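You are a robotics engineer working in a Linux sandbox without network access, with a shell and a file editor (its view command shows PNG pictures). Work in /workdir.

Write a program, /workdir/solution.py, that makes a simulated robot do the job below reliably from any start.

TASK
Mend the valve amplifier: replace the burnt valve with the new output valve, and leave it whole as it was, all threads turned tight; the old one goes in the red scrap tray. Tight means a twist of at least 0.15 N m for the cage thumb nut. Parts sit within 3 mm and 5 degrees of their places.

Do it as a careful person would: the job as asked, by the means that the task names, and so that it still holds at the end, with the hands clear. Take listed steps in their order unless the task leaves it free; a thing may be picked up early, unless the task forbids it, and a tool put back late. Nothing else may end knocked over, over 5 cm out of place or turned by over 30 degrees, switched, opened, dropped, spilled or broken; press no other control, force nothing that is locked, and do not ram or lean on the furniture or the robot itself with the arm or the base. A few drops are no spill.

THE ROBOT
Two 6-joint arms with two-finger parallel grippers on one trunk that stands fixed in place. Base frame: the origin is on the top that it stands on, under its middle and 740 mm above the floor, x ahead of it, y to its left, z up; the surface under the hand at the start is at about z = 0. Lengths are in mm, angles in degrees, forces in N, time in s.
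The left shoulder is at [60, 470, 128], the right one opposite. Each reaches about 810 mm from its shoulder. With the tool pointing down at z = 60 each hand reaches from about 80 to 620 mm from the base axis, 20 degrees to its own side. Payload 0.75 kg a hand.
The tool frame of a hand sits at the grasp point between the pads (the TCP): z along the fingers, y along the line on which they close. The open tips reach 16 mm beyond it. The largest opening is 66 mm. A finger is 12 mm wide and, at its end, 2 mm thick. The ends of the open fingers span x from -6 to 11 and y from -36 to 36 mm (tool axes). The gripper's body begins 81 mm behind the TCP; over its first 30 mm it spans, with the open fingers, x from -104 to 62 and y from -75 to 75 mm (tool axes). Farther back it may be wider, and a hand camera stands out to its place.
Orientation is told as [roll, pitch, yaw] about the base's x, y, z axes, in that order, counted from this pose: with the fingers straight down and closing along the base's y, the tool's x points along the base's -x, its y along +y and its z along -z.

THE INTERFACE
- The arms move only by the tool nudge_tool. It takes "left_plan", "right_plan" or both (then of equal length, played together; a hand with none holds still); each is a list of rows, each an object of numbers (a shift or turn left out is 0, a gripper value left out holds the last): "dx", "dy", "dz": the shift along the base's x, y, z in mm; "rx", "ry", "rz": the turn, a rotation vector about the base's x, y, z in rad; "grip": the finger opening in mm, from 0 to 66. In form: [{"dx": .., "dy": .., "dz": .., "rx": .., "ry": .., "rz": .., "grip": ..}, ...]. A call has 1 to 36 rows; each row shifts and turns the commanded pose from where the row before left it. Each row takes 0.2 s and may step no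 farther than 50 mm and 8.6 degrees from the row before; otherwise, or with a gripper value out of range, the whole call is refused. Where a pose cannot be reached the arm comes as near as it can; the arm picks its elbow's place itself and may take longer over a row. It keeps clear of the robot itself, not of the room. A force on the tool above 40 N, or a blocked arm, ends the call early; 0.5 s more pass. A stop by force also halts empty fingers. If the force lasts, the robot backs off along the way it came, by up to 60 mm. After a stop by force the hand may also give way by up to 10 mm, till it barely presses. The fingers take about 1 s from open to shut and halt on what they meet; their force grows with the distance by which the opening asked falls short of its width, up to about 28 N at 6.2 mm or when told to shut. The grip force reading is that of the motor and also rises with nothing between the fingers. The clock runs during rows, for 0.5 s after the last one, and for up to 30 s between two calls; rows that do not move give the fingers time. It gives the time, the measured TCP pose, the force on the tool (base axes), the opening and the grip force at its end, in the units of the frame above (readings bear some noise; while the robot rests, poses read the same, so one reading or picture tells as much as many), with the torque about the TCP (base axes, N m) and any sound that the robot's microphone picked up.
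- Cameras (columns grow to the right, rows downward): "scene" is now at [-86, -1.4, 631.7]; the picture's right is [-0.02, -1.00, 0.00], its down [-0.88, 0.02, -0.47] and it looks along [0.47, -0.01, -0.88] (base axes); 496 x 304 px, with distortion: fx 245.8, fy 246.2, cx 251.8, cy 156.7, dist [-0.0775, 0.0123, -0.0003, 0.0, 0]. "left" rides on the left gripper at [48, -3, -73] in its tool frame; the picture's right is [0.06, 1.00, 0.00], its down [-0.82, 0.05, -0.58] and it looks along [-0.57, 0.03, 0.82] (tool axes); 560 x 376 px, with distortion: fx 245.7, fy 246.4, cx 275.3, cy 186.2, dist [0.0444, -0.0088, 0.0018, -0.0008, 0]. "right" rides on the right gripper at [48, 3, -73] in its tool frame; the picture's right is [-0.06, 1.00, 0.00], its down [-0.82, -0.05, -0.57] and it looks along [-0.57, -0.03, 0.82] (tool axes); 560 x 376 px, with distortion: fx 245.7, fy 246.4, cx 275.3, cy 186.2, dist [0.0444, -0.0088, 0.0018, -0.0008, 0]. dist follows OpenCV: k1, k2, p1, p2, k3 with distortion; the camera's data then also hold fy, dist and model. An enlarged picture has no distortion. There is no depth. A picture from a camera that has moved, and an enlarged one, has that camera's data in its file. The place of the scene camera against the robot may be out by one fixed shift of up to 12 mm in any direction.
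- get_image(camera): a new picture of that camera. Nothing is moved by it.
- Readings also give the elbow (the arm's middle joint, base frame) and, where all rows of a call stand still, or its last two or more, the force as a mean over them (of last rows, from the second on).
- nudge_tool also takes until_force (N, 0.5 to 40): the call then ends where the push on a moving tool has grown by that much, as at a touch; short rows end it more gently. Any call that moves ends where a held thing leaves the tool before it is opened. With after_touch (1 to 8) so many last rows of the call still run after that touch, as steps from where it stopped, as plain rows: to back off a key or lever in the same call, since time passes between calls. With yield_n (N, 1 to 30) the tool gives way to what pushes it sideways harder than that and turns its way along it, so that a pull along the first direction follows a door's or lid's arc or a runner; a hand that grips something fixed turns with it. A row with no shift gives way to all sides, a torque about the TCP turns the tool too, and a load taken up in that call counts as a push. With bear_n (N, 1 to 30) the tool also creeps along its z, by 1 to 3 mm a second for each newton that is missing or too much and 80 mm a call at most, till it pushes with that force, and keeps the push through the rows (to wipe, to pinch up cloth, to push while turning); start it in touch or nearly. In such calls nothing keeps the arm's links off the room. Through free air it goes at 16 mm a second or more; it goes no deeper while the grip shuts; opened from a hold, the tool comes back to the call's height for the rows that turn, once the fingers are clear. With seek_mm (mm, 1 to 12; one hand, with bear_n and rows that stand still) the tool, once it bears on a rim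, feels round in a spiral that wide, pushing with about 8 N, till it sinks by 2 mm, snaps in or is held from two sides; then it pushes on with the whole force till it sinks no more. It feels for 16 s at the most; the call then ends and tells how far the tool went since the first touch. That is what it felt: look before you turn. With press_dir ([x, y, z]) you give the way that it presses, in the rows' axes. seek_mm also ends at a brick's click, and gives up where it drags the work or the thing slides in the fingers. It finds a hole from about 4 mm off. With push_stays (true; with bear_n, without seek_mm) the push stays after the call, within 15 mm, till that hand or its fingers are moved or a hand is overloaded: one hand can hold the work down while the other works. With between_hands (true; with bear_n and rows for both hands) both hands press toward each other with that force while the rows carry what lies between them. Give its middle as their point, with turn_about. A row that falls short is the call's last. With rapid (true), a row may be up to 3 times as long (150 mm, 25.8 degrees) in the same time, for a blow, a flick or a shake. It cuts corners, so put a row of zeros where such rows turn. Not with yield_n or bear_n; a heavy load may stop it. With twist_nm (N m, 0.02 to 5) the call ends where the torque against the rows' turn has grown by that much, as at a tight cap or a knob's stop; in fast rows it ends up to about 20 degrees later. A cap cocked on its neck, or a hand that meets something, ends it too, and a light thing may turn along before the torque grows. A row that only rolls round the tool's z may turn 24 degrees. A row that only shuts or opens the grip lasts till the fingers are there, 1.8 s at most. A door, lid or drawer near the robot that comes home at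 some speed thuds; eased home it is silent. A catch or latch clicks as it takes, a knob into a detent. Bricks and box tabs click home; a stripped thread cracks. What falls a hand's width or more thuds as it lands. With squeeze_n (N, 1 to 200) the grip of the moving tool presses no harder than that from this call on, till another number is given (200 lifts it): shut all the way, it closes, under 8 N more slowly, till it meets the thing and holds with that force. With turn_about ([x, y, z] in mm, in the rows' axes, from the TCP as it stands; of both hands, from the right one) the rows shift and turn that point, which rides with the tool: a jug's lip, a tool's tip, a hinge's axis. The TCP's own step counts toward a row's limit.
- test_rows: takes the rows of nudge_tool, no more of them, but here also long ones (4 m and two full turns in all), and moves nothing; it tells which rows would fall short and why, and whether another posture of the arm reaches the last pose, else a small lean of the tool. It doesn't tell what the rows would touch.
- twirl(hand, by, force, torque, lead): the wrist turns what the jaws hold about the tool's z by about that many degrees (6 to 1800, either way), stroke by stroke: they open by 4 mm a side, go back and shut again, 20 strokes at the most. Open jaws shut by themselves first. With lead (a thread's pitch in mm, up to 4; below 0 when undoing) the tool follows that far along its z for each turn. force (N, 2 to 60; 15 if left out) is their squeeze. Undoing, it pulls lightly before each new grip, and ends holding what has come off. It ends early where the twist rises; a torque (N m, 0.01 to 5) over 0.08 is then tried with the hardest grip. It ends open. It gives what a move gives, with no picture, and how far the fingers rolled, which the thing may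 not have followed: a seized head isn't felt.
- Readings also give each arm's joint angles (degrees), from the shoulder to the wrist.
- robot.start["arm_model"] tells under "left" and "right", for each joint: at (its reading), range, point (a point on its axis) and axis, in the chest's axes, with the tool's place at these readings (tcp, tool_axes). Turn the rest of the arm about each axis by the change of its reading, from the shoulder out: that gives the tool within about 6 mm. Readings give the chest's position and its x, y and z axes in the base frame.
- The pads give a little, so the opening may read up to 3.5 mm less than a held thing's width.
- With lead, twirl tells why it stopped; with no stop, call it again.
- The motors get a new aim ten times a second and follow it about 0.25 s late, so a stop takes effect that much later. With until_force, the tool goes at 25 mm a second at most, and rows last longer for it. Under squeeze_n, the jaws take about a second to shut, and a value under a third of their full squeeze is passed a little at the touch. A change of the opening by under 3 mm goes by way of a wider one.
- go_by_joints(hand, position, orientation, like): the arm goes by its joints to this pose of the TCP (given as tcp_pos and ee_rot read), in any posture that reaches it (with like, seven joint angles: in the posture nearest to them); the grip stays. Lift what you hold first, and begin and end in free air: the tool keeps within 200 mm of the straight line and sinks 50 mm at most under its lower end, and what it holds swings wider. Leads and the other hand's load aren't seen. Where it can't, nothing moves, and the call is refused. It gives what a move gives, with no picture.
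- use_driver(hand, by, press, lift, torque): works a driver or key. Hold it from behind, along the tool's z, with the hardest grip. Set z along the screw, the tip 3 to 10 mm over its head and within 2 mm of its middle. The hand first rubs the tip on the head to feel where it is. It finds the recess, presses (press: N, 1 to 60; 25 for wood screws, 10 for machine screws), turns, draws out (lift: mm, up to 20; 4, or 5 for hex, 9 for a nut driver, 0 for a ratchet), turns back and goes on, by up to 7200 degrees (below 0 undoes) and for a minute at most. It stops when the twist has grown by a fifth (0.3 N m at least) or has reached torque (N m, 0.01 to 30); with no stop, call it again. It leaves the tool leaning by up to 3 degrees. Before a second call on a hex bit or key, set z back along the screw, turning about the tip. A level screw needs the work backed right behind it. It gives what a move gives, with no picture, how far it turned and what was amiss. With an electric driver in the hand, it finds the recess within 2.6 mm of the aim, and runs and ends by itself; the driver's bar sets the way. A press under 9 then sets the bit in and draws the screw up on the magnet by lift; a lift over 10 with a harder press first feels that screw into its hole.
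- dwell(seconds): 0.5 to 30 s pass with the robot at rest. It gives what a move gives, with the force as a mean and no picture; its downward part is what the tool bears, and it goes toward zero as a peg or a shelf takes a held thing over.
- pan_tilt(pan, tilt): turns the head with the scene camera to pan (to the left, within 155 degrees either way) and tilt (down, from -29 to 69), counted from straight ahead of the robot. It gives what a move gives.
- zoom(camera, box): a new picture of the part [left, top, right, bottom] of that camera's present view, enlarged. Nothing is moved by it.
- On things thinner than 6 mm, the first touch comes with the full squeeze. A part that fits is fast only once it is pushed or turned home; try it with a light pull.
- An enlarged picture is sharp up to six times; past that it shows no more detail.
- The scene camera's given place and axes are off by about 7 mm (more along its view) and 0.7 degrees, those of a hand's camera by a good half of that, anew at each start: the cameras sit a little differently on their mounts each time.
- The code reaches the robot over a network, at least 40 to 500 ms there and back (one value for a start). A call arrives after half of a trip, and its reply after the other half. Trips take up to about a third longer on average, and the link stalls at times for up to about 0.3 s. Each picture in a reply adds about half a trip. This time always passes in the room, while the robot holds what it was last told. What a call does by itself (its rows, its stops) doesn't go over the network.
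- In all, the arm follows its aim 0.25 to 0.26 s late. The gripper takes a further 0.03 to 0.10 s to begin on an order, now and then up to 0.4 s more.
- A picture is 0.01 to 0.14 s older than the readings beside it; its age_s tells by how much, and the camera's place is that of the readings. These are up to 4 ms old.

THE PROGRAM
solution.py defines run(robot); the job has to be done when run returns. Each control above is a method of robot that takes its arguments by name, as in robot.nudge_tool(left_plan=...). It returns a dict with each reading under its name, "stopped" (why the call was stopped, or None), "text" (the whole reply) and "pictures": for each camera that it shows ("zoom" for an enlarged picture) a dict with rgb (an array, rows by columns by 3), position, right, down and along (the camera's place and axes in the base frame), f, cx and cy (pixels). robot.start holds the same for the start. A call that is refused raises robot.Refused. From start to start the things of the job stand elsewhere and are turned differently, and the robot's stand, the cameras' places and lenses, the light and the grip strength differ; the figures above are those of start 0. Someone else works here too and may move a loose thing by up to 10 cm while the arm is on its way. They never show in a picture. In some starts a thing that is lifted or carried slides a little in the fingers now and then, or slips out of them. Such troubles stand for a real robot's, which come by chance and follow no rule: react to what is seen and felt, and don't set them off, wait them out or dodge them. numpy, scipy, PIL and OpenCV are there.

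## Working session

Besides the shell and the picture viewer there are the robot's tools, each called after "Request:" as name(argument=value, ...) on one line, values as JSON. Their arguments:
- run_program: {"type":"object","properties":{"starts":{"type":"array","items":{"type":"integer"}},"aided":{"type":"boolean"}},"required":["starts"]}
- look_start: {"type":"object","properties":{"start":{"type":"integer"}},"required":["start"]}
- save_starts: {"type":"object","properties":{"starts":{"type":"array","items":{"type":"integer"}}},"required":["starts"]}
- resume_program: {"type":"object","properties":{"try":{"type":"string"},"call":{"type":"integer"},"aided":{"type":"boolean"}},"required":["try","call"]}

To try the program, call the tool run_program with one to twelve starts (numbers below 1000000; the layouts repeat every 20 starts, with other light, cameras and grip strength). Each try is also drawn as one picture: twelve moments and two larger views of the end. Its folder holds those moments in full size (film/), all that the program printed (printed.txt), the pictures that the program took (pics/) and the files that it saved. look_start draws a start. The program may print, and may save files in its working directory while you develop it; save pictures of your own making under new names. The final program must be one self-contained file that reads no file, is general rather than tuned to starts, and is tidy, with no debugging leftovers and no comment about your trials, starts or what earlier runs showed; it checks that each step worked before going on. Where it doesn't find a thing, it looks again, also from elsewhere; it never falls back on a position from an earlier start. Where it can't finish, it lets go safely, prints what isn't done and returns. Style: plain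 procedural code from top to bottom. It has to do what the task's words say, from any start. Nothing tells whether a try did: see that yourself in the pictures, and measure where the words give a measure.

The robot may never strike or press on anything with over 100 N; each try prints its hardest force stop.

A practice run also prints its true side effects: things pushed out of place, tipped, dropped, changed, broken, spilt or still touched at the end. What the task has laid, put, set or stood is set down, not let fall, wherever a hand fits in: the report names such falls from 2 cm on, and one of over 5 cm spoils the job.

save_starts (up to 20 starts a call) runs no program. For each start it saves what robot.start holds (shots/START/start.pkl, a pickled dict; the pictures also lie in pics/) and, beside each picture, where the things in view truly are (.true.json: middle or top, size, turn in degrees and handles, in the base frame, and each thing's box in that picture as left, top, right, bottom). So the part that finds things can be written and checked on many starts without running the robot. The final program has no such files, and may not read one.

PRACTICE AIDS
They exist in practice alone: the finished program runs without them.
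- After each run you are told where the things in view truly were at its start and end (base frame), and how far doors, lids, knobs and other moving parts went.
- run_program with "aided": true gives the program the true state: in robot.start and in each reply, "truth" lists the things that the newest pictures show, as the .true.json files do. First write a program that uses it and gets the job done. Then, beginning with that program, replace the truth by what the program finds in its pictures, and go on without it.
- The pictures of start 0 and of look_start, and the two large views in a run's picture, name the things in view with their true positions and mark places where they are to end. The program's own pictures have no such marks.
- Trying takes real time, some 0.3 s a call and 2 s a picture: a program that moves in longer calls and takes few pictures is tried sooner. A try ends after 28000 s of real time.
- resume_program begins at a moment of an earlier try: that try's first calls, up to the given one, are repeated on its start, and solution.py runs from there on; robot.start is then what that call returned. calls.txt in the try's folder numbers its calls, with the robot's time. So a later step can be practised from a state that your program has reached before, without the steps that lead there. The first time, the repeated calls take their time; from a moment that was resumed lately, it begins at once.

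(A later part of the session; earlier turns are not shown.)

Request:
run_program(starts=[801,803,806,808,811,814,816,817,820,822,825,829])

```text
start 801: the program ran to its end; ended at 731 s after 337 calls; force stops 0; side effects: none; picture: runs/061_start801/film.png
truly, at the start (base frame, mm): valve cage middle [252.0, 50.0, 104.0], turned -90.0 degrees; output valve middle [252.0, 104.0, 100.0], turned -90.0 degrees; output valve middle [114.0, 111.0, 43.0], turned -36.0 degrees; rectifier valve middle [252.0, -4.0, 100.0], turned -90.0 degrees; cage thumb nut middle [252.0, 172.0, 68.0], turned -90.0 degrees; cage thumb nut middle [252.0, -72.0, 68.0], turned -90.0 degrees; burnt valve middle [252.0, 50.0, 100.0], turned -90.0 degrees; red scrap tray top [345.0, -225.0, 4.0], turned -90.0 degrees; amplifier chassis middle [293.0, 50.0, 62.0], turned -90.0 degrees; scrap tray middle [345.0, -225.0, 17.0], turned -90.0 degrees; valve holder middle [235.0, -270.0, 10.0], turned 0.0 degrees; leaflet middle [577.0, -54.0, 133.0], turned -97.0 degrees
truly, at the end (base frame, mm): valve cage middle [252.0, 50.0, 104.0], turned -90.0 degrees; output valve middle [252.0, 104.0, 100.0], turned -90.0 degrees; output valve middle [252.0, 50.0, 100.0], turned -89.0 degrees; rectifier valve middle [252.0, -4.0, 100.0], turned -90.0 degrees; cage thumb nut middle [252.0, 172.0, 67.0], turned -67.0 degrees; cage thumb nut middle [252.0, -72.0, 67.0], turned -22.0 degrees; burnt valve middle [339.0, -229.0, 20.0], turned 171.0 degrees; red scrap tray top [345.0, -225.0, 4.0], turned -90.0 degrees; valve holder middle [235.0, -270.0, 10.0], turned 0.0 degrees; scrap tray middle [345.0, -225.0, 17.0], turned -90.0 degrees; amplifier chassis middle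 [293.0, 50.0, 62.0], turned -90.0 degrees
The amplifier is mended.

start 803: the program ran to its end; ended at 944 s after 460 calls; force stops 0; side effects: none; picture: runs/061_start803/film.png
truly, at the start (base frame, mm): valve cage middle [252.0, 50.0, 104.0], turned -90.0 degrees; output valve middle [252.0, 104.0, 100.0], turned -90.0 degrees; output valve middle [114.0, 8.0, 43.0], turned 144.0 degrees; rectifier valve middle [252.0, -4.0, 100.0], turned -90.0 degrees; cage thumb nut middle [252.0, 172.0, 68.0], turned -90.0 degrees; cage thumb nut middle [252.0, -72.0, 68.0], turned -90.0 degrees; burnt valve middle [252.0, 50.0, 100.0], turned -90.0 degrees; red scrap tray top [345.0, -225.0, 4.0], turned -90.0 degrees; amplifier chassis middle [293.0, 50.0, 62.0], turned -90.0 degrees; scrap tray middle [345.0, -225.0, 17.0], turned -90.0 degrees; valve holder middle [235.0, -270.0, 10.0], turned 0.0 degrees; leaflet middle [532.0, -54.0, 133.0], turned -89.0 degrees
truly, at the end (base frame, mm): valve cage middle [253.0, 49.0, 104.0], turned -90.0 degrees; output valve middle [252.0, 104.0, 100.0], turned -90.0 degrees; output valve middle [252.0, 50.0, 100.0], turned -90.0 degrees; rectifier valve middle [252.0, -4.0, 100.0], turned -90.0 degrees; cage thumb nut middle [252.0, 172.0, 67.0], turned -72.0 degrees; cage thumb nut middle [252.0, -72.0, 67.0], turned -115.0 degrees; burnt valve middle [344.0, -220.0, 19.0], turned 170.0 degrees; red scrap tray top [345.0, -225.0, 4.0], turned -90.0 degrees; valve holder middle [235.0, -270.0, 10.0], turned 0.0 degrees; scrap tray middle [345.0, -225.0, 17.0], turned -90.0 degrees; amplifier chassis middle [293.0, 50.0, 62.0], turned -90.0 degrees; leaflet middle [532.0, -54.0, 133.0],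 turned -89.0 degrees
putting the thumb nuts on: the right nut slipped out of the fingers
putting the thumb nuts on: the right nut is not where it was
The amplifier is mended.

start 806: the program ran to its end; ended at 834 s after 378 calls; force stops 0; side effects: none; picture: runs/061_start806/film.png
truly, at the start (base frame, mm): valve cage middle [252.0, 50.0, 104.0], turned -90.0 degrees; output valve middle [252.0, 104.0, 100.0], turned -90.0 degrees; output valve middle [102.0, -216.0, 43.0], turned -77.0 degrees; rectifier valve middle [252.0, -4.0, 100.0], turned -90.0 degrees; cage thumb nut middle [252.0, 172.0, 68.0], turned -90.0 degrees; cage thumb nut middle [252.0, -72.0, 68.0], turned -90.0 degrees; burnt valve middle [252.0, 50.0, 100.0], turned -90.0 degrees; red scrap tray top [345.0, -225.0, 4.0], turned -90.0 degrees; amplifier chassis middle [293.0, 50.0, 62.0], turned -90.0 degrees; scrap tray middle [345.0, -225.0, 17.0], turned -90.0 degrees; valve holder middle [235.0, -270.0, 10.0], turned 0.0 degrees; leaflet middle [508.0, -26.0, 133.0], turned -90.0 degrees
truly, at the end (base frame, mm): valve cage middle [251.0, 51.0, 104.0], turned -90.0 degrees; output valve middle [252.0, 104.0, 100.0], turned -90.0 degrees; output valve middle [252.0, 50.0, 100.0], turned -90.0 degrees; rectifier valve middle [252.0, -4.0, 100.0], turned -90.0 degrees; cage thumb nut middle [252.0, 172.0, 67.0], turned -66.0 degrees; cage thumb nut middle [252.0, -72.0, 67.0], turned 165.0 degrees; burnt valve middle [334.0, -223.0, 19.0], turned 175.0 degrees; red scrap tray top [345.0, -225.0, 4.0], turned -90.0 degrees; valve holder middle [235.0, -270.0, 10.0], turned 0.0 degrees; scrap tray middle [345.0, -225.0, 17.0], turned -90.0 degrees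; amplifier chassis middle [293.0, 50.0, 62.0], turned -90.0 degrees; leaflet middle [508.0, -26.0, 133.0], turned -90.0 degrees
The amplifier is mended.

start 808: the program ran to its end; ended at 863 s after 363 calls; force stops 0; side effects: none; picture: runs/061_start808/film.png
truly, at the start (base frame, mm): valve cage middle [202.0, 50.0, 104.0], turned -90.0 degrees; output valve middle [202.0, 104.0, 100.0], turned -90.0 degrees; output valve middle [5.0, -183.0, 43.0], turned 43.0 degrees; rectifier valve middle [202.0, -4.0, 100.0], turned -90.0 degrees; cage thumb nut middle [202.0, 172.0, 68.0], turned -90.0 degrees; cage thumb nut middle [202.0, -72.0, 68.0], turned -90.0 degrees; burnt valve middle [202.0, 50.0, 100.0], turned -90.0 degrees; red scrap tray top [295.0, -225.0, 4.0], turned -90.0 degrees; amplifier chassis middle [243.0, 50.0, 62.0], turned -90.0 degrees; scrap tray middle [295.0, -225.0, 17.0], turned -90.0 degrees; valve holder middle [185.0, -270.0, 10.0], turned 0.0 degrees; leaflet middle [514.0, -5.0, 133.0], turned -84.0 degrees
truly, at the end (base frame, mm): valve cage middle [202.0, 50.0, 104.0], turned -90.0 degrees; output valve middle [202.0, 104.0, 100.0], turned -90.0 degrees; output valve middle [202.0, 50.0, 100.0], turned -89.0 degrees; rectifier valve middle [202.0, -4.0, 100.0], turned -90.0 degrees; cage thumb nut middle [202.0, 172.0, 67.0], turned -104.0 degrees; cage thumb nut middle [202.0, -72.0, 67.0], turned -17.0 degrees; burnt valve middle [295.0, -228.0, 19.0], turned 10.0 degrees; red scrap tray top [295.0, -225.0, 4.0], turned -90.0 degrees; valve holder middle [185.0, -270.0, 10.0], turned 0.0 degrees; scrap tray middle [295.0, -225.0, 17.0], turned -90.0 degrees; amplifier chassis middle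 [243.0, 50.0, 62.0], turned -90.0 degrees; leaflet middle [514.0, -5.0, 133.0], turned -84.0 degrees
The amplifier is mended.

start 811: the program ran to its end; ended at 966 s after 371 calls; force stops 0; side effects: none; picture: runs/061_start811/film.png
truly, at the start (base frame, mm): valve cage middle [252.0, 50.0, 104.0], turned -90.0 degrees; output valve middle [252.0, 104.0, 100.0], turned -90.0 degrees; output valve middle [110.0, -11.0, 43.0], turned -134.0 degrees; rectifier valve middle [252.0, -4.0, 100.0], turned -90.0 degrees; cage thumb nut middle [252.0, 172.0, 68.0], turned -90.0 degrees; cage thumb nut middle [252.0, -72.0, 68.0], turned -90.0 degrees; burnt valve middle [252.0, 50.0, 100.0], turned -90.0 degrees; red scrap tray top [345.0, -225.0, 4.0], turned -90.0 degrees; amplifier chassis middle [293.0, 50.0, 62.0], turned -90.0 degrees; scrap tray middle [345.0, -225.0, 17.0], turned -90.0 degrees; valve holder middle [235.0, -270.0, 10.0], turned 0.0 degrees; leaflet middle [583.0, 143.0, 133.0], turned -91.0 degrees
truly, at the end (base frame, mm): valve cage middle [252.0, 51.0, 104.0], turned -90.0 degrees; output valve middle [252.0, 104.0, 100.0], turned -90.0 degrees; output valve middle [252.0, 50.0, 100.0], turned -89.0 degrees; rectifier valve middle [252.0, -4.0, 100.0], turned -90.0 degrees; cage thumb nut middle [252.0, 172.0, 67.0], turned -69.0 degrees; cage thumb nut middle [252.0, -72.0, 67.0], turned -11.0 degrees; burnt valve middle [343.0, -221.0, 19.0], turned 170.0 degrees; red scrap tray top [345.0, -225.0, 4.0], turned -90.0 degrees; valve holder middle [235.0, -270.0, 10.0], turned 0.0 degrees; scrap tray middle [345.0, -225.0, 17.0], turned -90.0 degrees; amplifier chassis middle [293.0, 50.0, 62.0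], turned -90.0 degrees; leaflet middle [583.0, 143.0, 133.0], turned -91.0 degrees
The amplifier is mended.

start 814: the program ran to its end; ended at 844 s after 405 calls; force stops 0; side effects: none; picture: runs/061_start814/film.png
truly, at the start (base frame, mm): valve cage middle [252.0, 50.0, 104.0], turned -90.0 degrees; output valve middle [252.0, 104.0, 100.0], turned -90.0 degrees; output valve middle [43.0, -88.0, 43.0], turned 140.0 degrees; rectifier valve middle [252.0, -4.0, 100.0], turned -90.0 degrees; cage thumb nut middle [252.0, 172.0, 68.0], turned -90.0 degrees; cage thumb nut middle [252.0, -72.0, 68.0], turned -90.0 degrees; burnt valve middle [252.0, 50.0, 100.0], turned -90.0 degrees; red scrap tray top [345.0, -225.0, 4.0], turned -90.0 degrees; amplifier chassis middle [293.0, 50.0, 62.0], turned -90.0 degrees; scrap tray middle [345.0, -225.0, 17.0], turned -90.0 degrees; valve holder middle [235.0, -270.0, 10.0], turned 0.0 degrees; leaflet middle [526.0, 29.0, 133.0], turned -95.0 degrees
truly, at the end (base frame, mm): valve cage middle [253.0, 50.0, 104.0], turned -90.0 degrees; output valve middle [252.0, 104.0, 100.0], turned -90.0 degrees; output valve middle [252.0, 50.0, 100.0], turned -89.0 degrees; rectifier valve middle [252.0, -4.0, 100.0], turned -90.0 degrees; cage thumb nut middle [252.0, 172.0, 67.0], turned -84.0 degrees; cage thumb nut middle [252.0, -72.0, 67.0], turned 163.0 degrees; burnt valve middle [346.0, -225.0, 19.0], turned 170.0 degrees; red scrap tray top [345.0, -225.0, 4.0], turned -90.0 degrees; valve holder middle [235.0, -270.0, 10.0], turned 0.0 degrees; scrap tray middle [345.0, -225.0, 17.0], turned -90.0 degrees; amplifier chassis middle [293.0, 50.0, 62.0], turned -90.0 degrees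; leaflet middle [526.0, 29.0, 133.0], turned -95.0 degrees
putting the thumb nuts on: the left nut is not where it was
The amplifier is mended.

start 816: the program ran to its end; ended at 888 s after 355 calls; force stops 0; side effects: none; picture: runs/061_start816/film.png
truly, at the start (base frame, mm): valve cage middle [202.0, 100.0, 104.0], turned -90.0 degrees; output valve middle [202.0, 154.0, 100.0], turned -90.0 degrees; output valve middle [85.0, 73.0, 43.0], turned 170.0 degrees; rectifier valve middle [202.0, 46.0, 100.0], turned -90.0 degrees; cage thumb nut middle [202.0, 222.0, 68.0], turned -90.0 degrees; cage thumb nut middle [202.0, -22.0, 68.0], turned -90.0 degrees; burnt valve middle [202.0, 100.0, 100.0], turned -90.0 degrees; red scrap tray top [295.0, -175.0, 4.0], turned -90.0 degrees; amplifier chassis middle [243.0, 100.0, 62.0], turned -90.0 degrees; leaflet middle [464.0, 39.0, 133.0], turned -92.0 degrees; valve holder middle [185.0, -220.0, 10.0], turned 0.0 degrees; scrap tray middle [295.0, -175.0, 17.0], turned -90.0 degrees
truly, at the end (base frame, mm): valve cage middle [202.0, 100.0, 104.0], turned -90.0 degrees; output valve middle [202.0, 154.0, 100.0], turned -90.0 degrees; output valve middle [202.0, 100.0, 100.0], turned -90.0 degrees; rectifier valve middle [202.0, 46.0, 100.0], turned -90.0 degrees; cage thumb nut middle [202.0, 222.0, 67.0], turned -54.0 degrees; cage thumb nut middle [202.0, -22.0, 67.0], turned -116.0 degrees; burnt valve middle [288.0, -180.0, 19.0], turned 173.0 degrees; red scrap tray top [295.0, -175.0, 4.0], turned -90.0 degrees; valve holder middle [185.0, -220.0, 10.0], turned 0.0 degrees; scrap tray middle [295.0, -175.0, 17.0], turned -90.0 degrees; amplifier chassis middle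 [243.0, 100.0, 62.0], turned -90.0 degrees; leaflet middle [464.0, 39.0, 133.0], turned -92.0 degrees
The amplifier is mended.

start 817: the program ran to its end; ended at 849 s after 349 calls; force stops 0; side effects: none; picture: runs/061_start817/film.png
truly, at the start (base frame, mm): valve cage middle [252.0, 50.0, 104.0], turned -90.0 degrees; output valve middle [252.0, 104.0, 100.0], turned -90.0 degrees; output valve middle [139.0, -160.0, 43.0], turned 107.0 degrees; rectifier valve middle [252.0, -4.0, 100.0], turned -90.0 degrees; cage thumb nut middle [252.0, 172.0, 68.0], turned -90.0 degrees; cage thumb nut middle [252.0, -72.0, 68.0], turned -90.0 degrees; burnt valve middle [252.0, 50.0, 100.0], turned -90.0 degrees; red scrap tray top [345.0, -225.0, 4.0], turned -90.0 degrees; amplifier chassis middle [293.0, 50.0, 62.0], turned -90.0 degrees; scrap tray middle [345.0, -225.0, 17.0], turned -90.0 degrees; valve holder middle [235.0, -270.0, 10.0], turned 0.0 degrees; leaflet middle [541.0, -75.0, 133.0], turned -86.0 degrees
truly, at the end (base frame, mm): valve cage middle [251.0, 51.0, 104.0], turned -90.0 degrees; output valve middle [252.0, 104.0, 100.0], turned -90.0 degrees; output valve middle [252.0, 50.0, 100.0], turned -90.0 degrees; rectifier valve middle [252.0, -4.0, 100.0], turned -90.0 degrees; cage thumb nut middle [252.0, 172.0, 67.0], turned -71.0 degrees; cage thumb nut middle [252.0, -72.0, 67.0], turned -49.0 degrees; burnt valve middle [346.0, -217.0, 19.0], turned 11.0 degrees; red scrap tray top [345.0, -225.0, 4.0], turned -90.0 degrees; valve holder middle [235.0, -270.0, 10.0], turned 0.0 degrees; scrap tray middle [345.0, -225.0, 17.0], turned -90.0 degrees; amplifier chassis middle [293.0, 50.0, 62.0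], turned -90.0 degrees; leaflet middle [541.0, -75.0, 133.0], turned -86.0 degrees
The amplifier is mended.

start 820: the program ran to its end; ended at 803 s after 363 calls; force stops 0; side effects: none; picture: runs/061_start820/film.png
truly, at the start (base frame, mm): valve cage middle [252.0, 50.0, 104.0], turned -90.0 degrees; output valve middle [252.0, 104.0, 100.0], turned -90.0 degrees; output valve middle [135.0, -181.0, 43.0], turned 143.0 degrees; rectifier valve middle [252.0, -4.0, 100.0], turned -90.0 degrees; cage thumb nut middle [252.0, 172.0, 68.0], turned -90.0 degrees; cage thumb nut middle [252.0, -72.0, 68.0], turned -90.0 degrees; burnt valve middle [252.0, 50.0, 100.0], turned -90.0 degrees; red scrap tray top [345.0, -225.0, 4.0], turned -90.0 degrees; amplifier chassis middle [293.0, 50.0, 62.0], turned -90.0 degrees; scrap tray middle [345.0, -225.0, 17.0], turned -90.0 degrees; valve holder middle [235.0, -270.0, 10.0], turned 0.0 degrees; leaflet middle [595.0, 81.0, 133.0], turned -95.0 degrees
truly, at the end (base frame, mm): valve cage middle [253.0, 50.0, 104.0], turned -90.0 degrees; output valve middle [252.0, 104.0, 100.0], turned -90.0 degrees; output valve middle [252.0, 50.0, 100.0], turned -89.0 degrees; rectifier valve middle [252.0, -4.0, 100.0], turned -90.0 degrees; cage thumb nut middle [252.0, 172.0, 67.0], turned -75.0 degrees; cage thumb nut middle [252.0, -72.0, 67.0], turned -48.0 degrees; burnt valve middle [348.0, -229.0, 19.0], turned 11.0 degrees; red scrap tray top [345.0, -225.0, 4.0], turned -90.0 degrees; valve holder middle [235.0, -270.0, 10.0], turned 0.0 degrees; scrap tray middle [345.0, -225.0, 17.0], turned -90.0 degrees; amplifier chassis middle [293.0, 50.0, 62.0], turned -90.0 degrees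; leaflet middle [595.0, 81.0, 133.0], turned -95.0 degrees
The amplifier is mended.

start 822: the program ran to its end; ended at 866 s after 348 calls; force stops 0; side effects: none; picture: runs/061_start822/film.png
truly, at the start (base frame, mm): valve cage middle [202.0, 100.0, 104.0], turned -90.0 degrees; output valve middle [202.0, 154.0, 100.0], turned -90.0 degrees; output valve middle [42.0, 138.0, 43.0], turned 111.0 degrees; rectifier valve middle [202.0, 46.0, 100.0], turned -90.0 degrees; cage thumb nut middle [202.0, 222.0, 68.0], turned -90.0 degrees; cage thumb nut middle [202.0, -22.0, 68.0], turned -90.0 degrees; burnt valve middle [202.0, 100.0, 100.0], turned -90.0 degrees; red scrap tray top [295.0, -175.0, 4.0], turned -90.0 degrees; amplifier chassis middle [243.0, 100.0, 62.0], turned -90.0 degrees; valve holder middle [185.0, -220.0, 10.0], turned 0.0 degrees; scrap tray middle [295.0, -175.0, 17.0], turned -90.0 degrees; leaflet middle [524.0, 91.0, 133.0], turned -86.0 degrees
truly, at the end (base frame, mm): valve cage middle [202.0, 101.0, 104.0], turned -90.0 degrees; output valve middle [202.0, 154.0, 100.0], turned -90.0 degrees; output valve middle [202.0, 100.0, 100.0], turned -90.0 degrees; rectifier valve middle [202.0, 46.0, 100.0], turned -90.0 degrees; cage thumb nut middle [202.0, 222.0, 67.0], turned 113.0 degrees; cage thumb nut middle [202.0, -22.0, 67.0], turned -38.0 degrees; burnt valve middle [287.0, -168.0, 20.0], turned 173.0 degrees; red scrap tray top [295.0, -175.0, 4.0], turned -90.0 degrees; valve holder middle [185.0, -220.0, 10.0], turned 0.0 degrees; scrap tray middle [295.0, -175.0, 17.0], turned -90.0 degrees; amplifier chassis middle [243.0, 100.0, 62.0], turned -90.0 degrees; leaflet middle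 [524.0, 91.0, 133.0], turned -86.0 degrees
The amplifier is mended.

start 825: the program ran to its end; ended at 877 s after 396 calls; force stops 0; side effects: none; picture: runs/061_start825/film.png
truly, at the start (base frame, mm): valve cage middle [252.0, 50.0, 104.0], turned -90.0 degrees; output valve middle [252.0, 104.0, 100.0], turned -90.0 degrees; output valve middle [92.0, -113.0, 43.0], turned 174.0 degrees; rectifier valve middle [252.0, -4.0, 100.0], turned -90.0 degrees; cage thumb nut middle [252.0, 172.0, 68.0], turned -90.0 degrees; cage thumb nut middle [252.0, -72.0, 68.0], turned -90.0 degrees; burnt valve middle [252.0, 50.0, 100.0], turned -90.0 degrees; red scrap tray top [345.0, -225.0, 4.0], turned -90.0 degrees; amplifier chassis middle [293.0, 50.0, 62.0], turned -90.0 degrees; scrap tray middle [345.0, -225.0, 17.0], turned -90.0 degrees; valve holder middle [235.0, -270.0, 10.0], turned 0.0 degrees; leaflet middle [588.0, 145.0, 133.0], turned -85.0 degrees
truly, at the end (base frame, mm): valve cage middle [252.0, 50.0, 104.0], turned -90.0 degrees; output valve middle [252.0, 104.0, 100.0], turned -90.0 degrees; output valve middle [252.0, 50.0, 100.0], turned -91.0 degrees; rectifier valve middle [252.0, -4.0, 100.0], turned -90.0 degrees; cage thumb nut middle [252.0, 172.0, 67.0], turned -137.0 degrees; cage thumb nut middle [252.0, -72.0, 67.0], turned 159.0 degrees; burnt valve middle [346.0, -215.0, 19.0], turned 170.0 degrees; red scrap tray top [345.0, -225.0, 4.0], turned -90.0 degrees; valve holder middle [235.0, -270.0, 10.0], turned 0.0 degrees; scrap tray middle [345.0, -225.0, 17.0], turned -90.0 degrees; amplifier chassis middle [293.0, 50.0, 62.0], turned -90.0 degrees; leaflet middle [588.0, 145.0, 133.0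], turned -85.0 degrees
putting the thumb nuts on: the left nut is not where it was
The amplifier is mended.

start 829: the program ran to its end; ended at 828 s after 336 calls; force stops 0; side effects: none; picture: runs/061_start829/film.png
truly, at the start (base frame, mm): valve cage middle [152.0, 50.0, 104.0], turned -90.0 degrees; output valve middle [152.0, 104.0, 100.0], turned -90.0 degrees; output valve middle [41.0, 115.0, 43.0], turned 72.0 degrees; rectifier valve middle [152.0, -4.0, 100.0], turned -90.0 degrees; cage thumb nut middle [152.0, 172.0, 68.0], turned -90.0 degrees; cage thumb nut middle [152.0, -72.0, 68.0], turned -90.0 degrees; burnt valve middle [152.0, 50.0, 100.0], turned -90.0 degrees; red scrap tray top [245.0, -225.0, 4.0], turned -90.0 degrees; leaflet middle [430.0, 23.0, 133.0], turned -86.0 degrees; amplifier chassis middle [193.0, 50.0, 62.0], turned -90.0 degrees; scrap tray middle [245.0, -225.0, 17.0], turned -90.0 degrees; valve holder middle [135.0, -270.0, 10.0], turned 0.0 degrees
truly, at the end (base frame, mm): valve cage middle [152.0, 50.0, 104.0], turned -90.0 degrees; output valve middle [152.0, 104.0, 100.0], turned -90.0 degrees; output valve middle [152.0, 50.0, 100.0], turned -90.0 degrees; rectifier valve middle [152.0, -4.0, 100.0], turned -90.0 degrees; cage thumb nut middle [152.0, 172.0, 67.0], turned -34.0 degrees; cage thumb nut middle [152.0, -72.0, 67.0], turned -9.0 degrees; burnt valve middle [244.0, -231.0, 19.0], turned -170.0 degrees; red scrap tray top [245.0, -225.0, 4.0], turned -90.0 degrees; scrap tray middle [245.0, -225.0, 17.0], turned -90.0 degrees; valve holder middle [135.0, -270.0, 10.0], turned 0.0 degrees; amplifier chassis middle [193.0, 50.0, 62.0], turned -90.0 degrees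; leaflet middle [430.0, 23.0, 133.0], turned -86.0 degrees
The amplifier is mended.
```

View /workdir/runs/061_start803/film.png

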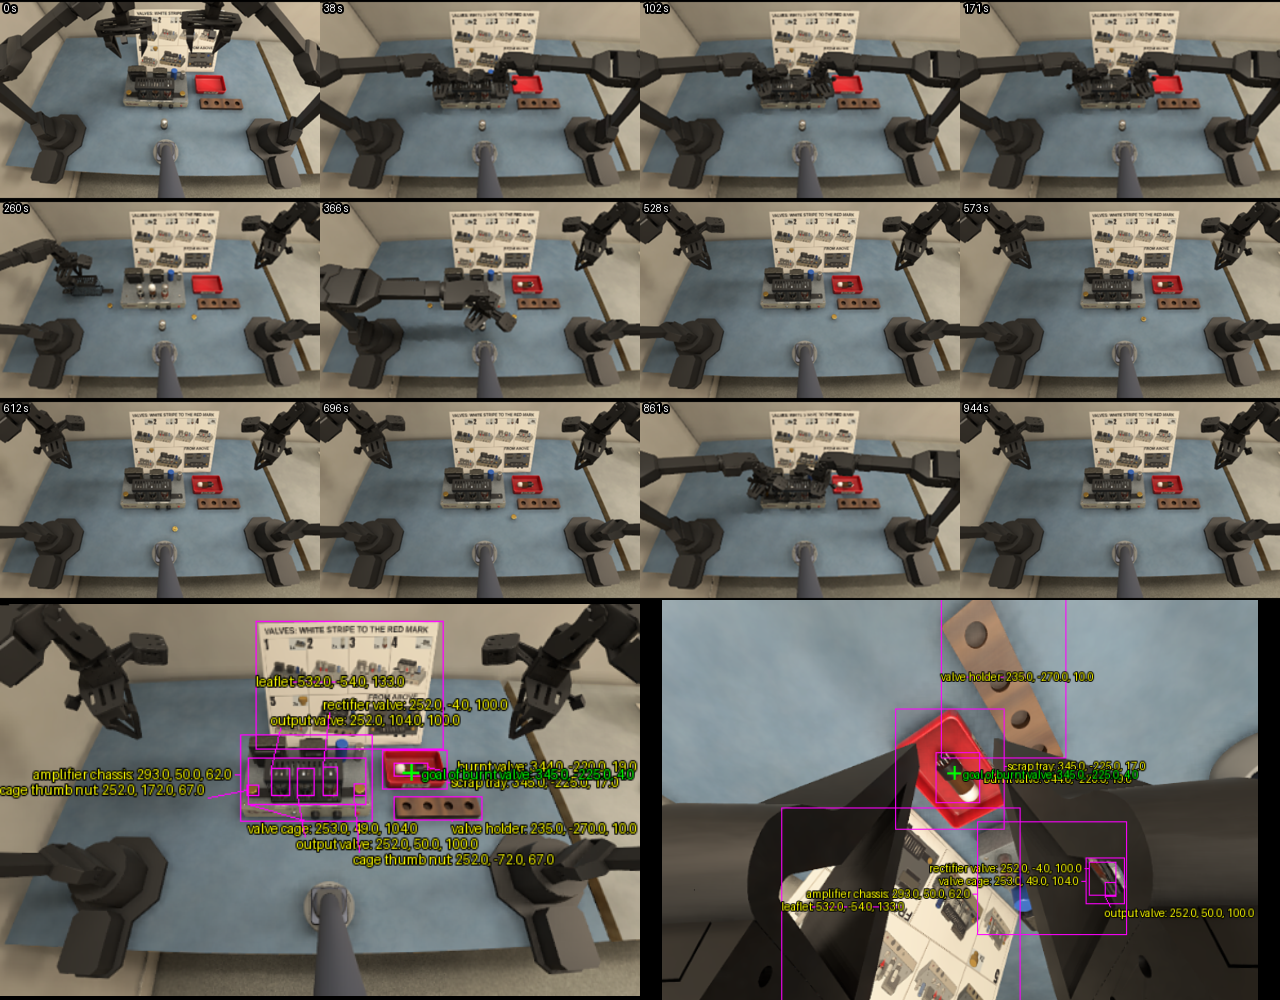

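```bash
cd /workdir; cat dev/head.txt; cat dev/p1_base.py
```

```text
"""Mends the valve amplifier: takes off the thumb nuts and the cage, lays the burnt valve in the scrap tray, presses
the new one into its socket, and puts the cage and the nuts back, tight.

Things are found by fitting their edges to the pictures. The arms are soft and their readings are off, so each hand
takes its bearings from the amplifier with its own camera before it does anything exact. Poses are 4 x 4 matrices in
the amplifier's frame, lengths are in mm. The steps of the job are listed at the end of the file.
"""
import itertools

import cv2
import numpy as np
from scipy.sparse.csgraph import dijkstra
from scipy.spatial.transform import Rotation as Rot

S = {}                                   # everything that is learnt during one run
SIDE = {'left': 1, 'right': -1}
OTHER = {'left': 'right', 'right': 'left'}
DEG = np.pi / 180
UP = np.array([0., 0., 1.])
FINGERS_DOWN = np.diag([-1., 1., -1.])
JOINTS = [0, 1, 3, 4, 5, 6]


class Missed(Exception):
    """A step did not work out."""


# ---------------------------------------------------------------- frames

def frame(p=(0, 0, 0), R=np.eye(3)):
    T = np.eye(4)
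    T[:3, :3], T[:3, 3] = R, p
    return T


def turn(v):
    return Rot.from_rotvec(np.array(v, float)).as_matrix()


def inv(T):
    return frame(-T[:3, :3].T @ T[:3, 3], T[:3, :3].T)


def put(T, P):
    return np.asarray(P, float) @ T[:3, :3].T + T[:3, 3]


def shifted(T, x, pivot=None):
    """T shifted by x[:3] and turned by the rotation vector x[3:] about the pivot."""
    pivot = T[:3, 3] if pivot is None else pivot
    R = turn(x[3:])
    return frame(pivot + R @ (T[:3, 3] - pivot) + x[:3], R @ T[:3, :3])


def between(A, B):
    """The shift and the turn that take A to B."""
    return np.r_[B[:3, 3] - A[:3, 3], Rot.from_matrix(B[:3, :3] @ A[:3, :3].T).as_rotvec()]


def raised(T, dz):
    return frame(T[:3, 3] + dz * UP, T[:3, :3])


def upright(p, yaw):
    """Tool pose with the fingers straight down."""
    return frame(p, turn(UP * yaw * DEG) @ FINGERS_DOWN)


def wrap(angle):
    return (angle + 180) % 360 - 180


def yaw_of(T):
    """Turn of a thing, or of a tool that points down, about the vertical."""
    return np.degrees(np.arctan2(-T[0, 1], T[1, 1]))


def spread(mm, degrees):
    return np.diag(np.r_[np.ones(3) * mm, np.ones(3) * np.multiply(degrees, DEG)] ** 2)


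def lattice(*axes):
    return np.stack(np.meshgrid(*[np.atleast_1d(a) for a in axes], indexing='ij'), -1).reshape(-1, len(axes)) * 1.


def span(half, step):
    return np.arange(-half, half + step / 2, step)


# ---------------------------------------------------------------- pictures

def make_view(picture):
    R = Rot.from_matrix(np.array([picture['right'], picture['down'], picture['along']], float).T).as_matrix()
    rgb = np.ascontiguousarray(picture['rgb'])
    return dict(T=frame(picture['position'], R), f=np.array([picture['f'], picture.get('fy', picture['f'])]),
                c=np.array([picture['cx'], picture['cy']]), dist=np.array(picture.get('dist', np.zeros(5)), float),
                rgb=rgb, im=16 * np.sqrt(cv2.GaussianBlur(rgb.astype(np.float32), (0, 0), 0.6) + 4),
                hidden=np.zeros(rgb.shape[:2], bool))


def project(view, P):
    q = (np.asarray(P, float) - view['T'][:3, 3]) @ view['T'][:3, :3]
    depth = np.maximum(q[..., 2], 0.45 * np.hypot(q[..., 0], q[..., 1]) + 1e-6)
    x, y = q[..., 0] / depth, q[..., 1] / depth
    k1, k2, p1, p2, k3 = view['dist']
    r = x * x + y * y
    g = 1 + r * (k1 + r * (k2 + r * k3))
    return np.stack([x * g + 2 * p1 * x * y + p2 * (r + 2 * x * x),
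                     y * g + p1 * (r + 2 * y * y) + 2 * p2 * x * y], -1) * view['f'] + view['c']


def sample(image, uv):
    uv = np.asarray(uv, np.float32)
    flat = uv.reshape(-1, uv.shape[-2], 2)
    out = cv2.remap(image, flat[..., 0], flat[..., 1], cv2.INTER_LINEAR, borderMode=cv2.BORDER_REPLICATE)
    return out.reshape(uv.shape[:-1] + image.shape[2:])


def in_sight(view, uv, margin=3):
    h, w = view['hidden'].shape
    u, v = uv[..., 0], uv[..., 1]
    inside = (u > margin) & (u < w - 1 - margin) & (v > margin) & (v < h - 1 - margin)
    return inside & ~view['hidden'][np.clip(v, 0, h - 1).astype(int), np.clip(u, 0, w - 1).astype(int)]


def hide(view, P, margin=4):
    """Leaves out of the view what lies behind the hull of the points P."""
    mask = np.zeros(view['hidden'].shape, np.uint8)
    cv2.fillConvexPoly(mask, cv2.convexHull(np.round(project(view, P)).astype(np.int32)), 1)
    view['hidden'] = view['hidden'] | (cv2.dilate(mask, np.ones((2 * margin + 1,) * 2)) > 0)


# ---------------------------------------------------------------- shapes: rows of edge points and their directions

def line(a, b, n):
    a, b = np.array(a, float), np.array(b, float)
    t = (np.arange(n) + 0.5) / n
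    return np.c_[a + t[:, None] * (b - a), np.tile((b - a) / np.linalg.norm(b - a), (n, 1))]


def ring(centre, r, n, start=0., sweep=360.):
    a = (start + sweep * (np.arange(n) + 0.5) / n) * DEG
    return np.c_[centre[0] + r * np.cos(a), centre[1] + r * np.sin(a), np.full(n, float(centre[2])),
                 -np.sin(a), np.cos(a), np.zeros(n)]


def oblong(x0, x1, y0, y1, z, nx, ny, cut=2):
    return ([line((x, y0 + cut, z), (x, y1 - cut, z), ny) for x in (x0, x1)]
            + [line((x0 + cut, y, z), (x1 - cut, y, z), nx) for y in (y0, y1)])


def corners(box):
    return np.array([[x, y, z] for x in box[0:2] for y in box[2:4] for z in box[4:6]], float)


def unblocked(E, eye, boxes):
    """The edge points that no box (x0, x1, y0, y1, z0, z1) hides from the eye."""
    boxes = np.array(boxes, float)[:, None]
    d = eye - E[:, :3]
    d = np.where(np.abs(d) < 1e-6, 1e-6, d)
    a, b = (boxes[..., 0::2] + 1.2 - E[:, :3]) / d, (boxes[..., 1::2] - 1.2 - E[:, :3]) / d
    near, far = np.minimum(a, b).max(-1), np.maximum(a, b).min(-1)
    return E[~((near < far) & (far > 0) & (near < 1)).any(0)]


STUD_Y, VALVE_Y, DECK, SLOT_PITCH = 122., 54., 56., 11.
TRANSFORMERS = ((84.45, 114.5, 46.3, 130., DECK, 123.), (84.35, 114.3, -51., 14.8, DECK, 111.))
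AMP_BOXES = ((-36, 132, -150, 150, 3, 55), (70, 129, 56, 119, DECK, 114), (72, 125, -43, 6, DECK, 104),
             (88, 112, -97, -73, DECK, 110), (92, 108, -135, -119, DECK, 101)) + TRANSFORMERS
KNOBS = (-52, -36, -135, 10, 12, 42)
SEATS = {'cage': frame((0, 0, DECK)), 'burnt valve': frame((0, 0, 57)), 'new valve': frame((0, 0, 57)),
         'left nut': frame((0, STUD_Y, 58)), 'right nut': frame((0, -STUD_Y, 58))}


def mounted(name):
    return np.array_equal(S['at'].get(name), SEATS.get(name, 0))


def cage_edges():
    E = oblong(-27.1, 27.1, -80.1, 80.1, 96, 12, 36, 5) + oblong(-27.1, 27.1, -80.1, 80.1, 81.1, 8, 24, 5)
    for s in (1, -1):
        E += [line((x, s * 84, 0.6), (x, s * 131, 0.6), 12) for x in (-13.25, 13.25)]
        E.append(line((-9, s * 136.3, 0.6), (9, s * 136.3, 0.6), 6))
    return np.vstack(E)


def amp_shape(eye):
    """The amplifier, with the parts that are on it now; the origin is on the table under the middle socket."""
    E = oblong(-35.8, 132.5, -150, 150, 55.2, 40, 70) + oblong(-35.8, 132.5, -150, 150, 3.4, 20, 35)
    E += [ring((x, y, DECK), 3.45, 12) for x in (-27.45, 124.15) for y in (-141.25, 141.25)]
    for x0, x1, y0, y1, _, top in TRANSFORMERS:
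        E += oblong(x0, x1, y0, y1, top, 7, 18)
        E += [line((x, y, 60), (x, y, top - 2), 10) for x in (x0, x1) for y in (y0, y1)]
    E += [ring((100.3, -84.3, 111.8), 14.6, 24), ring((100.6, -127.3, 102.4), 10.3, 16)]
    boxes = list(AMP_BOXES)
    if mounted('cage'):
        E.append(cage_edges() + [0, 0, DECK, 0, 0, 0])
        boxes.append((-27, 27, -80, 80, DECK, 152))
    else:
        middle = [0] * (mounted('burnt valve') or mounted('new valve'))
        boxes += [(-15, 15, y - 15, y + 15, DECK, 143) for y in [-VALVE_Y, VALVE_Y] + middle]
    for hand, s in SIDE.items():
        if mounted(hand + ' nut'):
            E.append(ring((0, s * STUD_Y, 76.3), 11.9, 32))
            boxes.append((-11, 11, s * STUD_Y - 11, s * STUD_Y + 11, 66, 76))
    return unblocked(np.vstack(E), eye, boxes)


def cage_shape(eye):
    """The cage with its rim and the slots in its top; a slot's near edge is the cleaner one."""
    E = [line((-15, y + side, 96), (15, y + side, 96), 6 if side * (eye[1] - y) > 0 else 2)
         for y in span(66, SLOT_PITCH) for side in (-2, 2) if eye[2] - 96 > 0.3 * np.hypot(eye[0], eye[1])]
    E += [line((-22, y, 96), (22, y, 96), 14) for y in (-80.1, 80.1)] + oblong(-27.1, 27.1, -80.1, 80.1, 0, 8, 24, 5)
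    return unblocked(np.vstack(E + [cage_edges()]), eye, [(-27, 27, -80, 80, 0, 96)])


CAGE_SOLIDS = np.array([corners((-27, 27, -80, 80, 0, 96))] + [corners(box) for s in (1, -1) for box in (
    (-27, 27, 0, 80 * s, 81, 96), (26 * s, 27 * s, -80, 80, 0, 8), (-27, 27, 79 * s, 80 * s, 0, 8),
    (-13, 13, 80 * s, 136 * s, 0, 1))])


def tray_shape(eye):
    E = oblong(-49.7, 49.7, -74.7, 74.7, 34, 24, 36, 12) + oblong(-50, 50, -75, 75, 0, 16, 24, 12)
    return unblocked(np.vstack(E), eye, [(-50, 50, -75, 75, 0, 34)])


def outline(eye, solid):
    """The outline of a convex body that is round about its z, given by its profile (r, z) from the bottom up."""
    far, side, path = np.hypot(eye[0], eye[1]), np.arctan2(eye[1], eye[0]), []
    for (r0, z0), (r1, z1) in zip([(0, solid[0][1])] + solid, solid + [(0, solid[-1][1])]):
        facing = np.arccos(np.clip((r0 * (z1 - z0) + (r1 - r0) * (eye[2] - z0)) / ((z1 - z0) * far + 1e-9), -1, 1))
        path += [(facing, r0, z0), (facing, r1, z1)]
    path = np.array(path)
    way = np.r_[0, np.cumsum(np.hypot(np.diff(path[:, 0]) * path[1:, 1], np.hypot(*np.diff(path[:, 1:], axis=0).T)))]
    a, r, z = (np.interp(np.arange(1, way[-1], 2)[:, None] + [0, .01], way, column) for column in path.T)
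    P = np.vstack([np.dstack([r * np.cos(side + s * a), r * np.sin(side + s * a), z])[np.sin(a[:, 0]) > 1e-6]
                   for s in (1, -1)])
    return np.c_[P[:, 0], 100 * (P[:, 1] - P[:, 0])]


def round_shape(eye, solids, rings):
    """Edges of a thing that is round about its z: the outlines of its solid parts, and rings (r, z) that show on it."""
    E = np.vstack([outline(eye, solid) for solid in solids])
    E = np.vstack([E[~np.isin(E[:, 2], [z for _, z in rings])]] + [ring((0, 0, z), r, 40) for r, z in rings])
    way = (eye - E[:, :3]) / np.linalg.norm(eye - E[:, :3], axis=1)[:, None]
    P = E[:, None, :3] + way[:, None] * np.geomspace(1, 90, 40)[:, None]
    inside = [np.hypot(P[..., 0], P[..., 1]) < np.interp(P[..., 2], *np.array(solid).T[::-1], 0, 0) - 0.4
              for solid in solids]
    return E[~np.any(inside, (0, 2))]


def nut_shape(eye):
    return round_shape(eye, [[(7, 0), (7, 10)], [(11.9, 10.5), (11.9, 18.3)]], [(7, 0), (11.9, 10.5), (11.9, 18.3)])


VALVE_BASE, VALVE_TOP = [(15.9, 14), (15.9, 33)], [(14.75, 74), (13.2, 81), (8.05, 85.7)]


def valve_shape(eye):
    """The origin is at the tip of the spigot, and the white stripe faces -x. Two discs show through the glass."""
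    return round_shape(eye, [VALVE_BASE, [(12.6, 68), (14.75, 72.9)] + VALVE_TOP],
                       [(15.9, 33), (14.4, 33.7), (12.6, 39.65), (12.6, 68), (14.75, 72.9), (8.05, 85.7)])


def burnt_shape(eye):
    """The glass of the burnt valve is brown, under a long white top."""
    return round_shape(eye, [VALVE_BASE, [(14.4, 33.7), (14.4, 63.75)], [(14.75, 63.75)] + VALVE_TOP],
                       [(14.4, 33.7), (14.75, 63.75)])


def finger_shape(gap):
    E = []
    for s in (1, -1):
        E += [line((7.7, s * (gap / 2 + .1), 16), (0.1, s * gap / 2, 15.45), 10),
              line((-0.88, s * (gap / 2 - .05), 15.4), (-22.93, s * (gap / 2 + 6.08), -45), 40)[1:],
              line((8.63, s * (gap / 2 + 1.93), 16), (15.96, s * (gap / 2 + 17.22), -20), 30)[1:]]
    return np.vstack(E)


FINGERTIPS = np.array([4., 0., 16.])
FINGER_HULL = np.array([[9, 0, 16], [-1, 0, 16], [9, 2, 16], [-28, 7.6, -60], [16, 17.2, -20], [22, 45, -45],
                        [0, 45, -62], [0, 7.6, -62]])


def hoops(*sizes):
    return np.vstack([ring((0, 0, z), r, 8, 22.5)[:, :3] for r, z in sizes])


# For each kind of thing: its edges, points on its outside, the boxes that it fills and their rounding, the tilts at
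# which it can rest and at which it may be set down, the height at which it is gripped, where that point then lies in
# the tool's frame, how far the fingers go down round it, the opening before and after, its weight, the points that
# have to meet their places, and how far one picture can be trusted on its height and tilt.
KINDS = {
    'nut': dict(shape=nut_shape, hull=hoops((7, 0), (12, 10), (12, 19)), boxes=[(-4, 4, -4, 4, 6, 12)], rounding=8,
                tilts=(0, 64, 90, 180), set_downs=(0, 12, 64, 90, 100, 180), grip=14.5, pad=(1.5, 0, 9), depth=20,
                wide=36, width=22.4, weight=0.4, tips=[(0, 0, 0), (0, 0, 10)], trust=0.05),
    'valve': dict(shape=valve_shape, hull=hoops((4, 0), (16, 14), (16, 34), (15, 55), (15, 76), (8, 86)),
                  boxes=[(0, 0, 0, 0, 16, 72)], rounding=16,
                  tilts=(0, 92), set_downs=(0, 92), grip=66, pad=(1.5, 0, 8), depth=36, wide=42, width=27.6, weight=0.4,
                  tips=[(0, 0, 0), (0, 0, 20)], trust=1),
    'cage': dict(shape=cage_shape, hull=np.vstack([lattice((-27, 27), span(80, 32), (0, 48, 96)),
                                                   lattice(0, (-80, 80), (0, 48)),
                                                   lattice((-13, 13), (-136, -117, -98, 98, 117, 136), 0)]),
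                 boxes=[(-27, 27, -80, 80, 0, 96), (-13, 13, -136, 136, 0, 2)], rounding=0,
                 tilts=(0,), set_downs=(0, 130), grip=88.5, pad=(0, 0, 5), depth=27, wide=66, width=53.4, weight=2,
                 tips=[(0, STUD_Y, 0), (0, -STUD_Y, 0)], trust=1),
    'tray': dict(shape=tray_shape, hull=corners((-50, 50, -75, 75, 0, 34)), rounding=0, tilts=(0,), trust=1,
                 boxes=[(-50, 50, -75, 75, 0, 4), (-50, -45, -75, 75, 0, 34), (45, 50, -75, 75, 0, 34),
                        (-50, 50, -75, -70, 0, 34), (-50, 50, 70, 75, 0, 34)])}
KINDS['burnt valve'] = dict(KINDS['valve'], shape=burnt_shape)


def kind(name):
    return KINDS.get(name) or KINDS[name.split()[-1]]


def is_round(name):
    return name.endswith(('nut', 'valve'))


def middle_of(name):
    return kind(name)['hull'][:, 2].max() / 2 * UP


# ---------------------------------------------------------------- fitting shapes to pictures

def picture_edges(view, T, E):
    uv = project(view, put(T, E[:, :3]))
    t = project(view, put(T, E[:, :3] + 0.5 * E[:, 3:])) - uv
    return uv, t / (np.linalg.norm(t, axis=1)[:, None] + 1e-9)


def nearest_edges(view, T, shape, reach):
    """For each edge point of the shape: the edge next to it in the picture, its normal, and a weight."""
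    E = shape(put(inv(T), view['T'][:3, 3]))
    uv, t = picture_edges(view, T, E)
    ok = in_sight(view, uv)
    E, uv, t = E[ok], uv[ok], t[ok]
    n = np.c_[-t[:, 1], t[:, 0]]
    if not len(E):
        return E[:, :3], uv, n, np.zeros(0)
    s = np.arange(-reach - 1.5, reach + 1.51, 0.5)
    profile = sum(sample(view['im'], (uv + k * t)[:, None] + s[None, :, None] * n[:, None]) for k in (-1, 0, 1)) / 3
    g, s = np.linalg.norm(profile[:, 4:] - profile[:, :-4], axis=2) / 2, s[2:-2]
    peak = (g[:, 1:-1] >= g[:, :-2]) & (g[:, 1:-1] > g[:, 2:])
    merit = peak * np.sqrt(g[:, 1:-1]) * np.exp(-0.5 * (s[1:-1] / (0.7 * reach)) ** 2)
    i, k = merit.argmax(1) + 1, np.arange(len(E))
    before, best, after = g[k, i - 1], g[k, i], g[k, i + 1]
    offset = np.clip(s[i] + 0.25 * (before - after) / np.minimum(before - 2 * best + after, -1e-6), -reach, reach)
    return E[:, :3], uv + offset[:, None] * n, n, np.clip((best - 2) / 8, 0, 1) * (merit.max(1) > 0)


def fit(views, shape, T0, cov, pivot=None, reaches=(8, 5, 3, 2, 2), x=np.zeros(6)):
    """Pose of a shape from its edges in the views, with T0 and cov as what was known before.
    Gives the pose, its step x from T0, the share of edges that match, and the information of the pictures."""
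    L = np.linalg.cholesky(cov + spread(1e-4, 1e-4))
    z = np.linalg.solve(L, x)
    for reach in reaches:
        found = [(view,) + nearest_edges(view, shifted(T0, L @ z, pivot), shape, reach) for view in views]
        weight = np.concatenate([f[4] for f in found])
        if len(weight) < 12:
            return dict(T=T0, x=np.zeros(6), score=0., count=0, info=np.zeros((6, 6)))

        def misses(step):
            T = shifted(T0, step, pivot)
            return np.concatenate([((project(v, put(T, P)) - uv) * n).sum(1) for v, P, uv, n, _ in found])

        for _ in range(3):
            r = misses(L @ z)
            J = np.stack([(misses(L @ z + e * h) - r) / h for e, h in zip(np.eye(6), [.01] * 3 + [1e-4] * 3)], 1)
            W = weight / (1 + (r / (0.25 * reach)) ** 2) ** 2 / 2
            info = J.T @ (J * W[:, None])
            z = z - np.linalg.solve(L.T @ info @ L + np.eye(6), L.T @ J.T @ (W * r) + z)
    match = weight * np.exp(-misses(L @ z) ** 2)
    return dict(T=shifted(T0, L @ z, pivot), x=L @ z, score=match.mean(), count=len(weight), info=info)


def edge_maps(view):
    """For twelve directions: how much of an edge of that direction lies near each pixel."""
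    im = cv2.GaussianBlur(view['im'], (0, 0), 0.8)
    gx, gy = cv2.Sobel(im, -1, 1, 0) / 8, cv2.Sobel(im, -1, 0, 1) / 8
    maps = []
    for a in np.arange(12) * np.pi / 12:
        along = np.linalg.norm(gx * np.cos(a) + gy * np.sin(a), axis=2)
        across = np.linalg.norm(gy * np.cos(a) - gx * np.sin(a), axis=2)
        m = np.clip((across - 2 * along - 1) / 5, 0, 1).astype(np.float32)
        m[view['hidden']] = 0.1
        m = cv2.GaussianBlur(cv2.dilate(m, np.ones((3, 3))), (0, 0), 1.5)
        maps.append(m - 0.5 * cv2.GaussianBlur(m, (0, 0), 12))
    return np.pad(np.array(maps), ((0, 0), (1, 1), (1, 1)))


def best_steps(view, shape, T0, steps, pivot, apart, n, maps=None):
    """The n steps from T0, a way apart, at which the shape lies best on the picture's edges, each with its merit."""
    maps = edge_maps(view) if maps is None else maps
    E = shape(put(inv(T0), view['T'][:3, 3]))
    E = E[::len(E) // 200 + 1]
    P, D = put(T0, E[:, :3]) - pivot, E[:, 3:] @ T0[:3, :3].T
    merit = []
    for part in np.array_split(steps, len(steps) // 1500 + 1):
        R = Rot.from_rotvec(part[:, 3:]).as_matrix().transpose(0, 2, 1)
        Q = P @ R + pivot + part[:, None, :3]
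        uv = project(view, Q)
        t = project(view, Q + 0.5 * D @ R) - uv
        way = np.round(np.arctan2(t[..., 1], t[..., 0]) * 12 / np.pi).astype(int) % 12
        merit.append(maps[way, np.clip(uv[..., 1] + 1.5, 0, maps.shape[1] - 1).astype(int),
                          np.clip(uv[..., 0] + 1.5, 0, maps.shape[2] - 1).astype(int)].sum(1) / np.sqrt(len(E) + 1))
    merit, best = np.concatenate(merit), []
    for _ in range(n):
        best.append((merit.max(), steps[merit.argmax()]))
        merit[np.linalg.norm((steps - best[-1][1]) / apart, axis=1) < 1] = -np.inf
    return best
```

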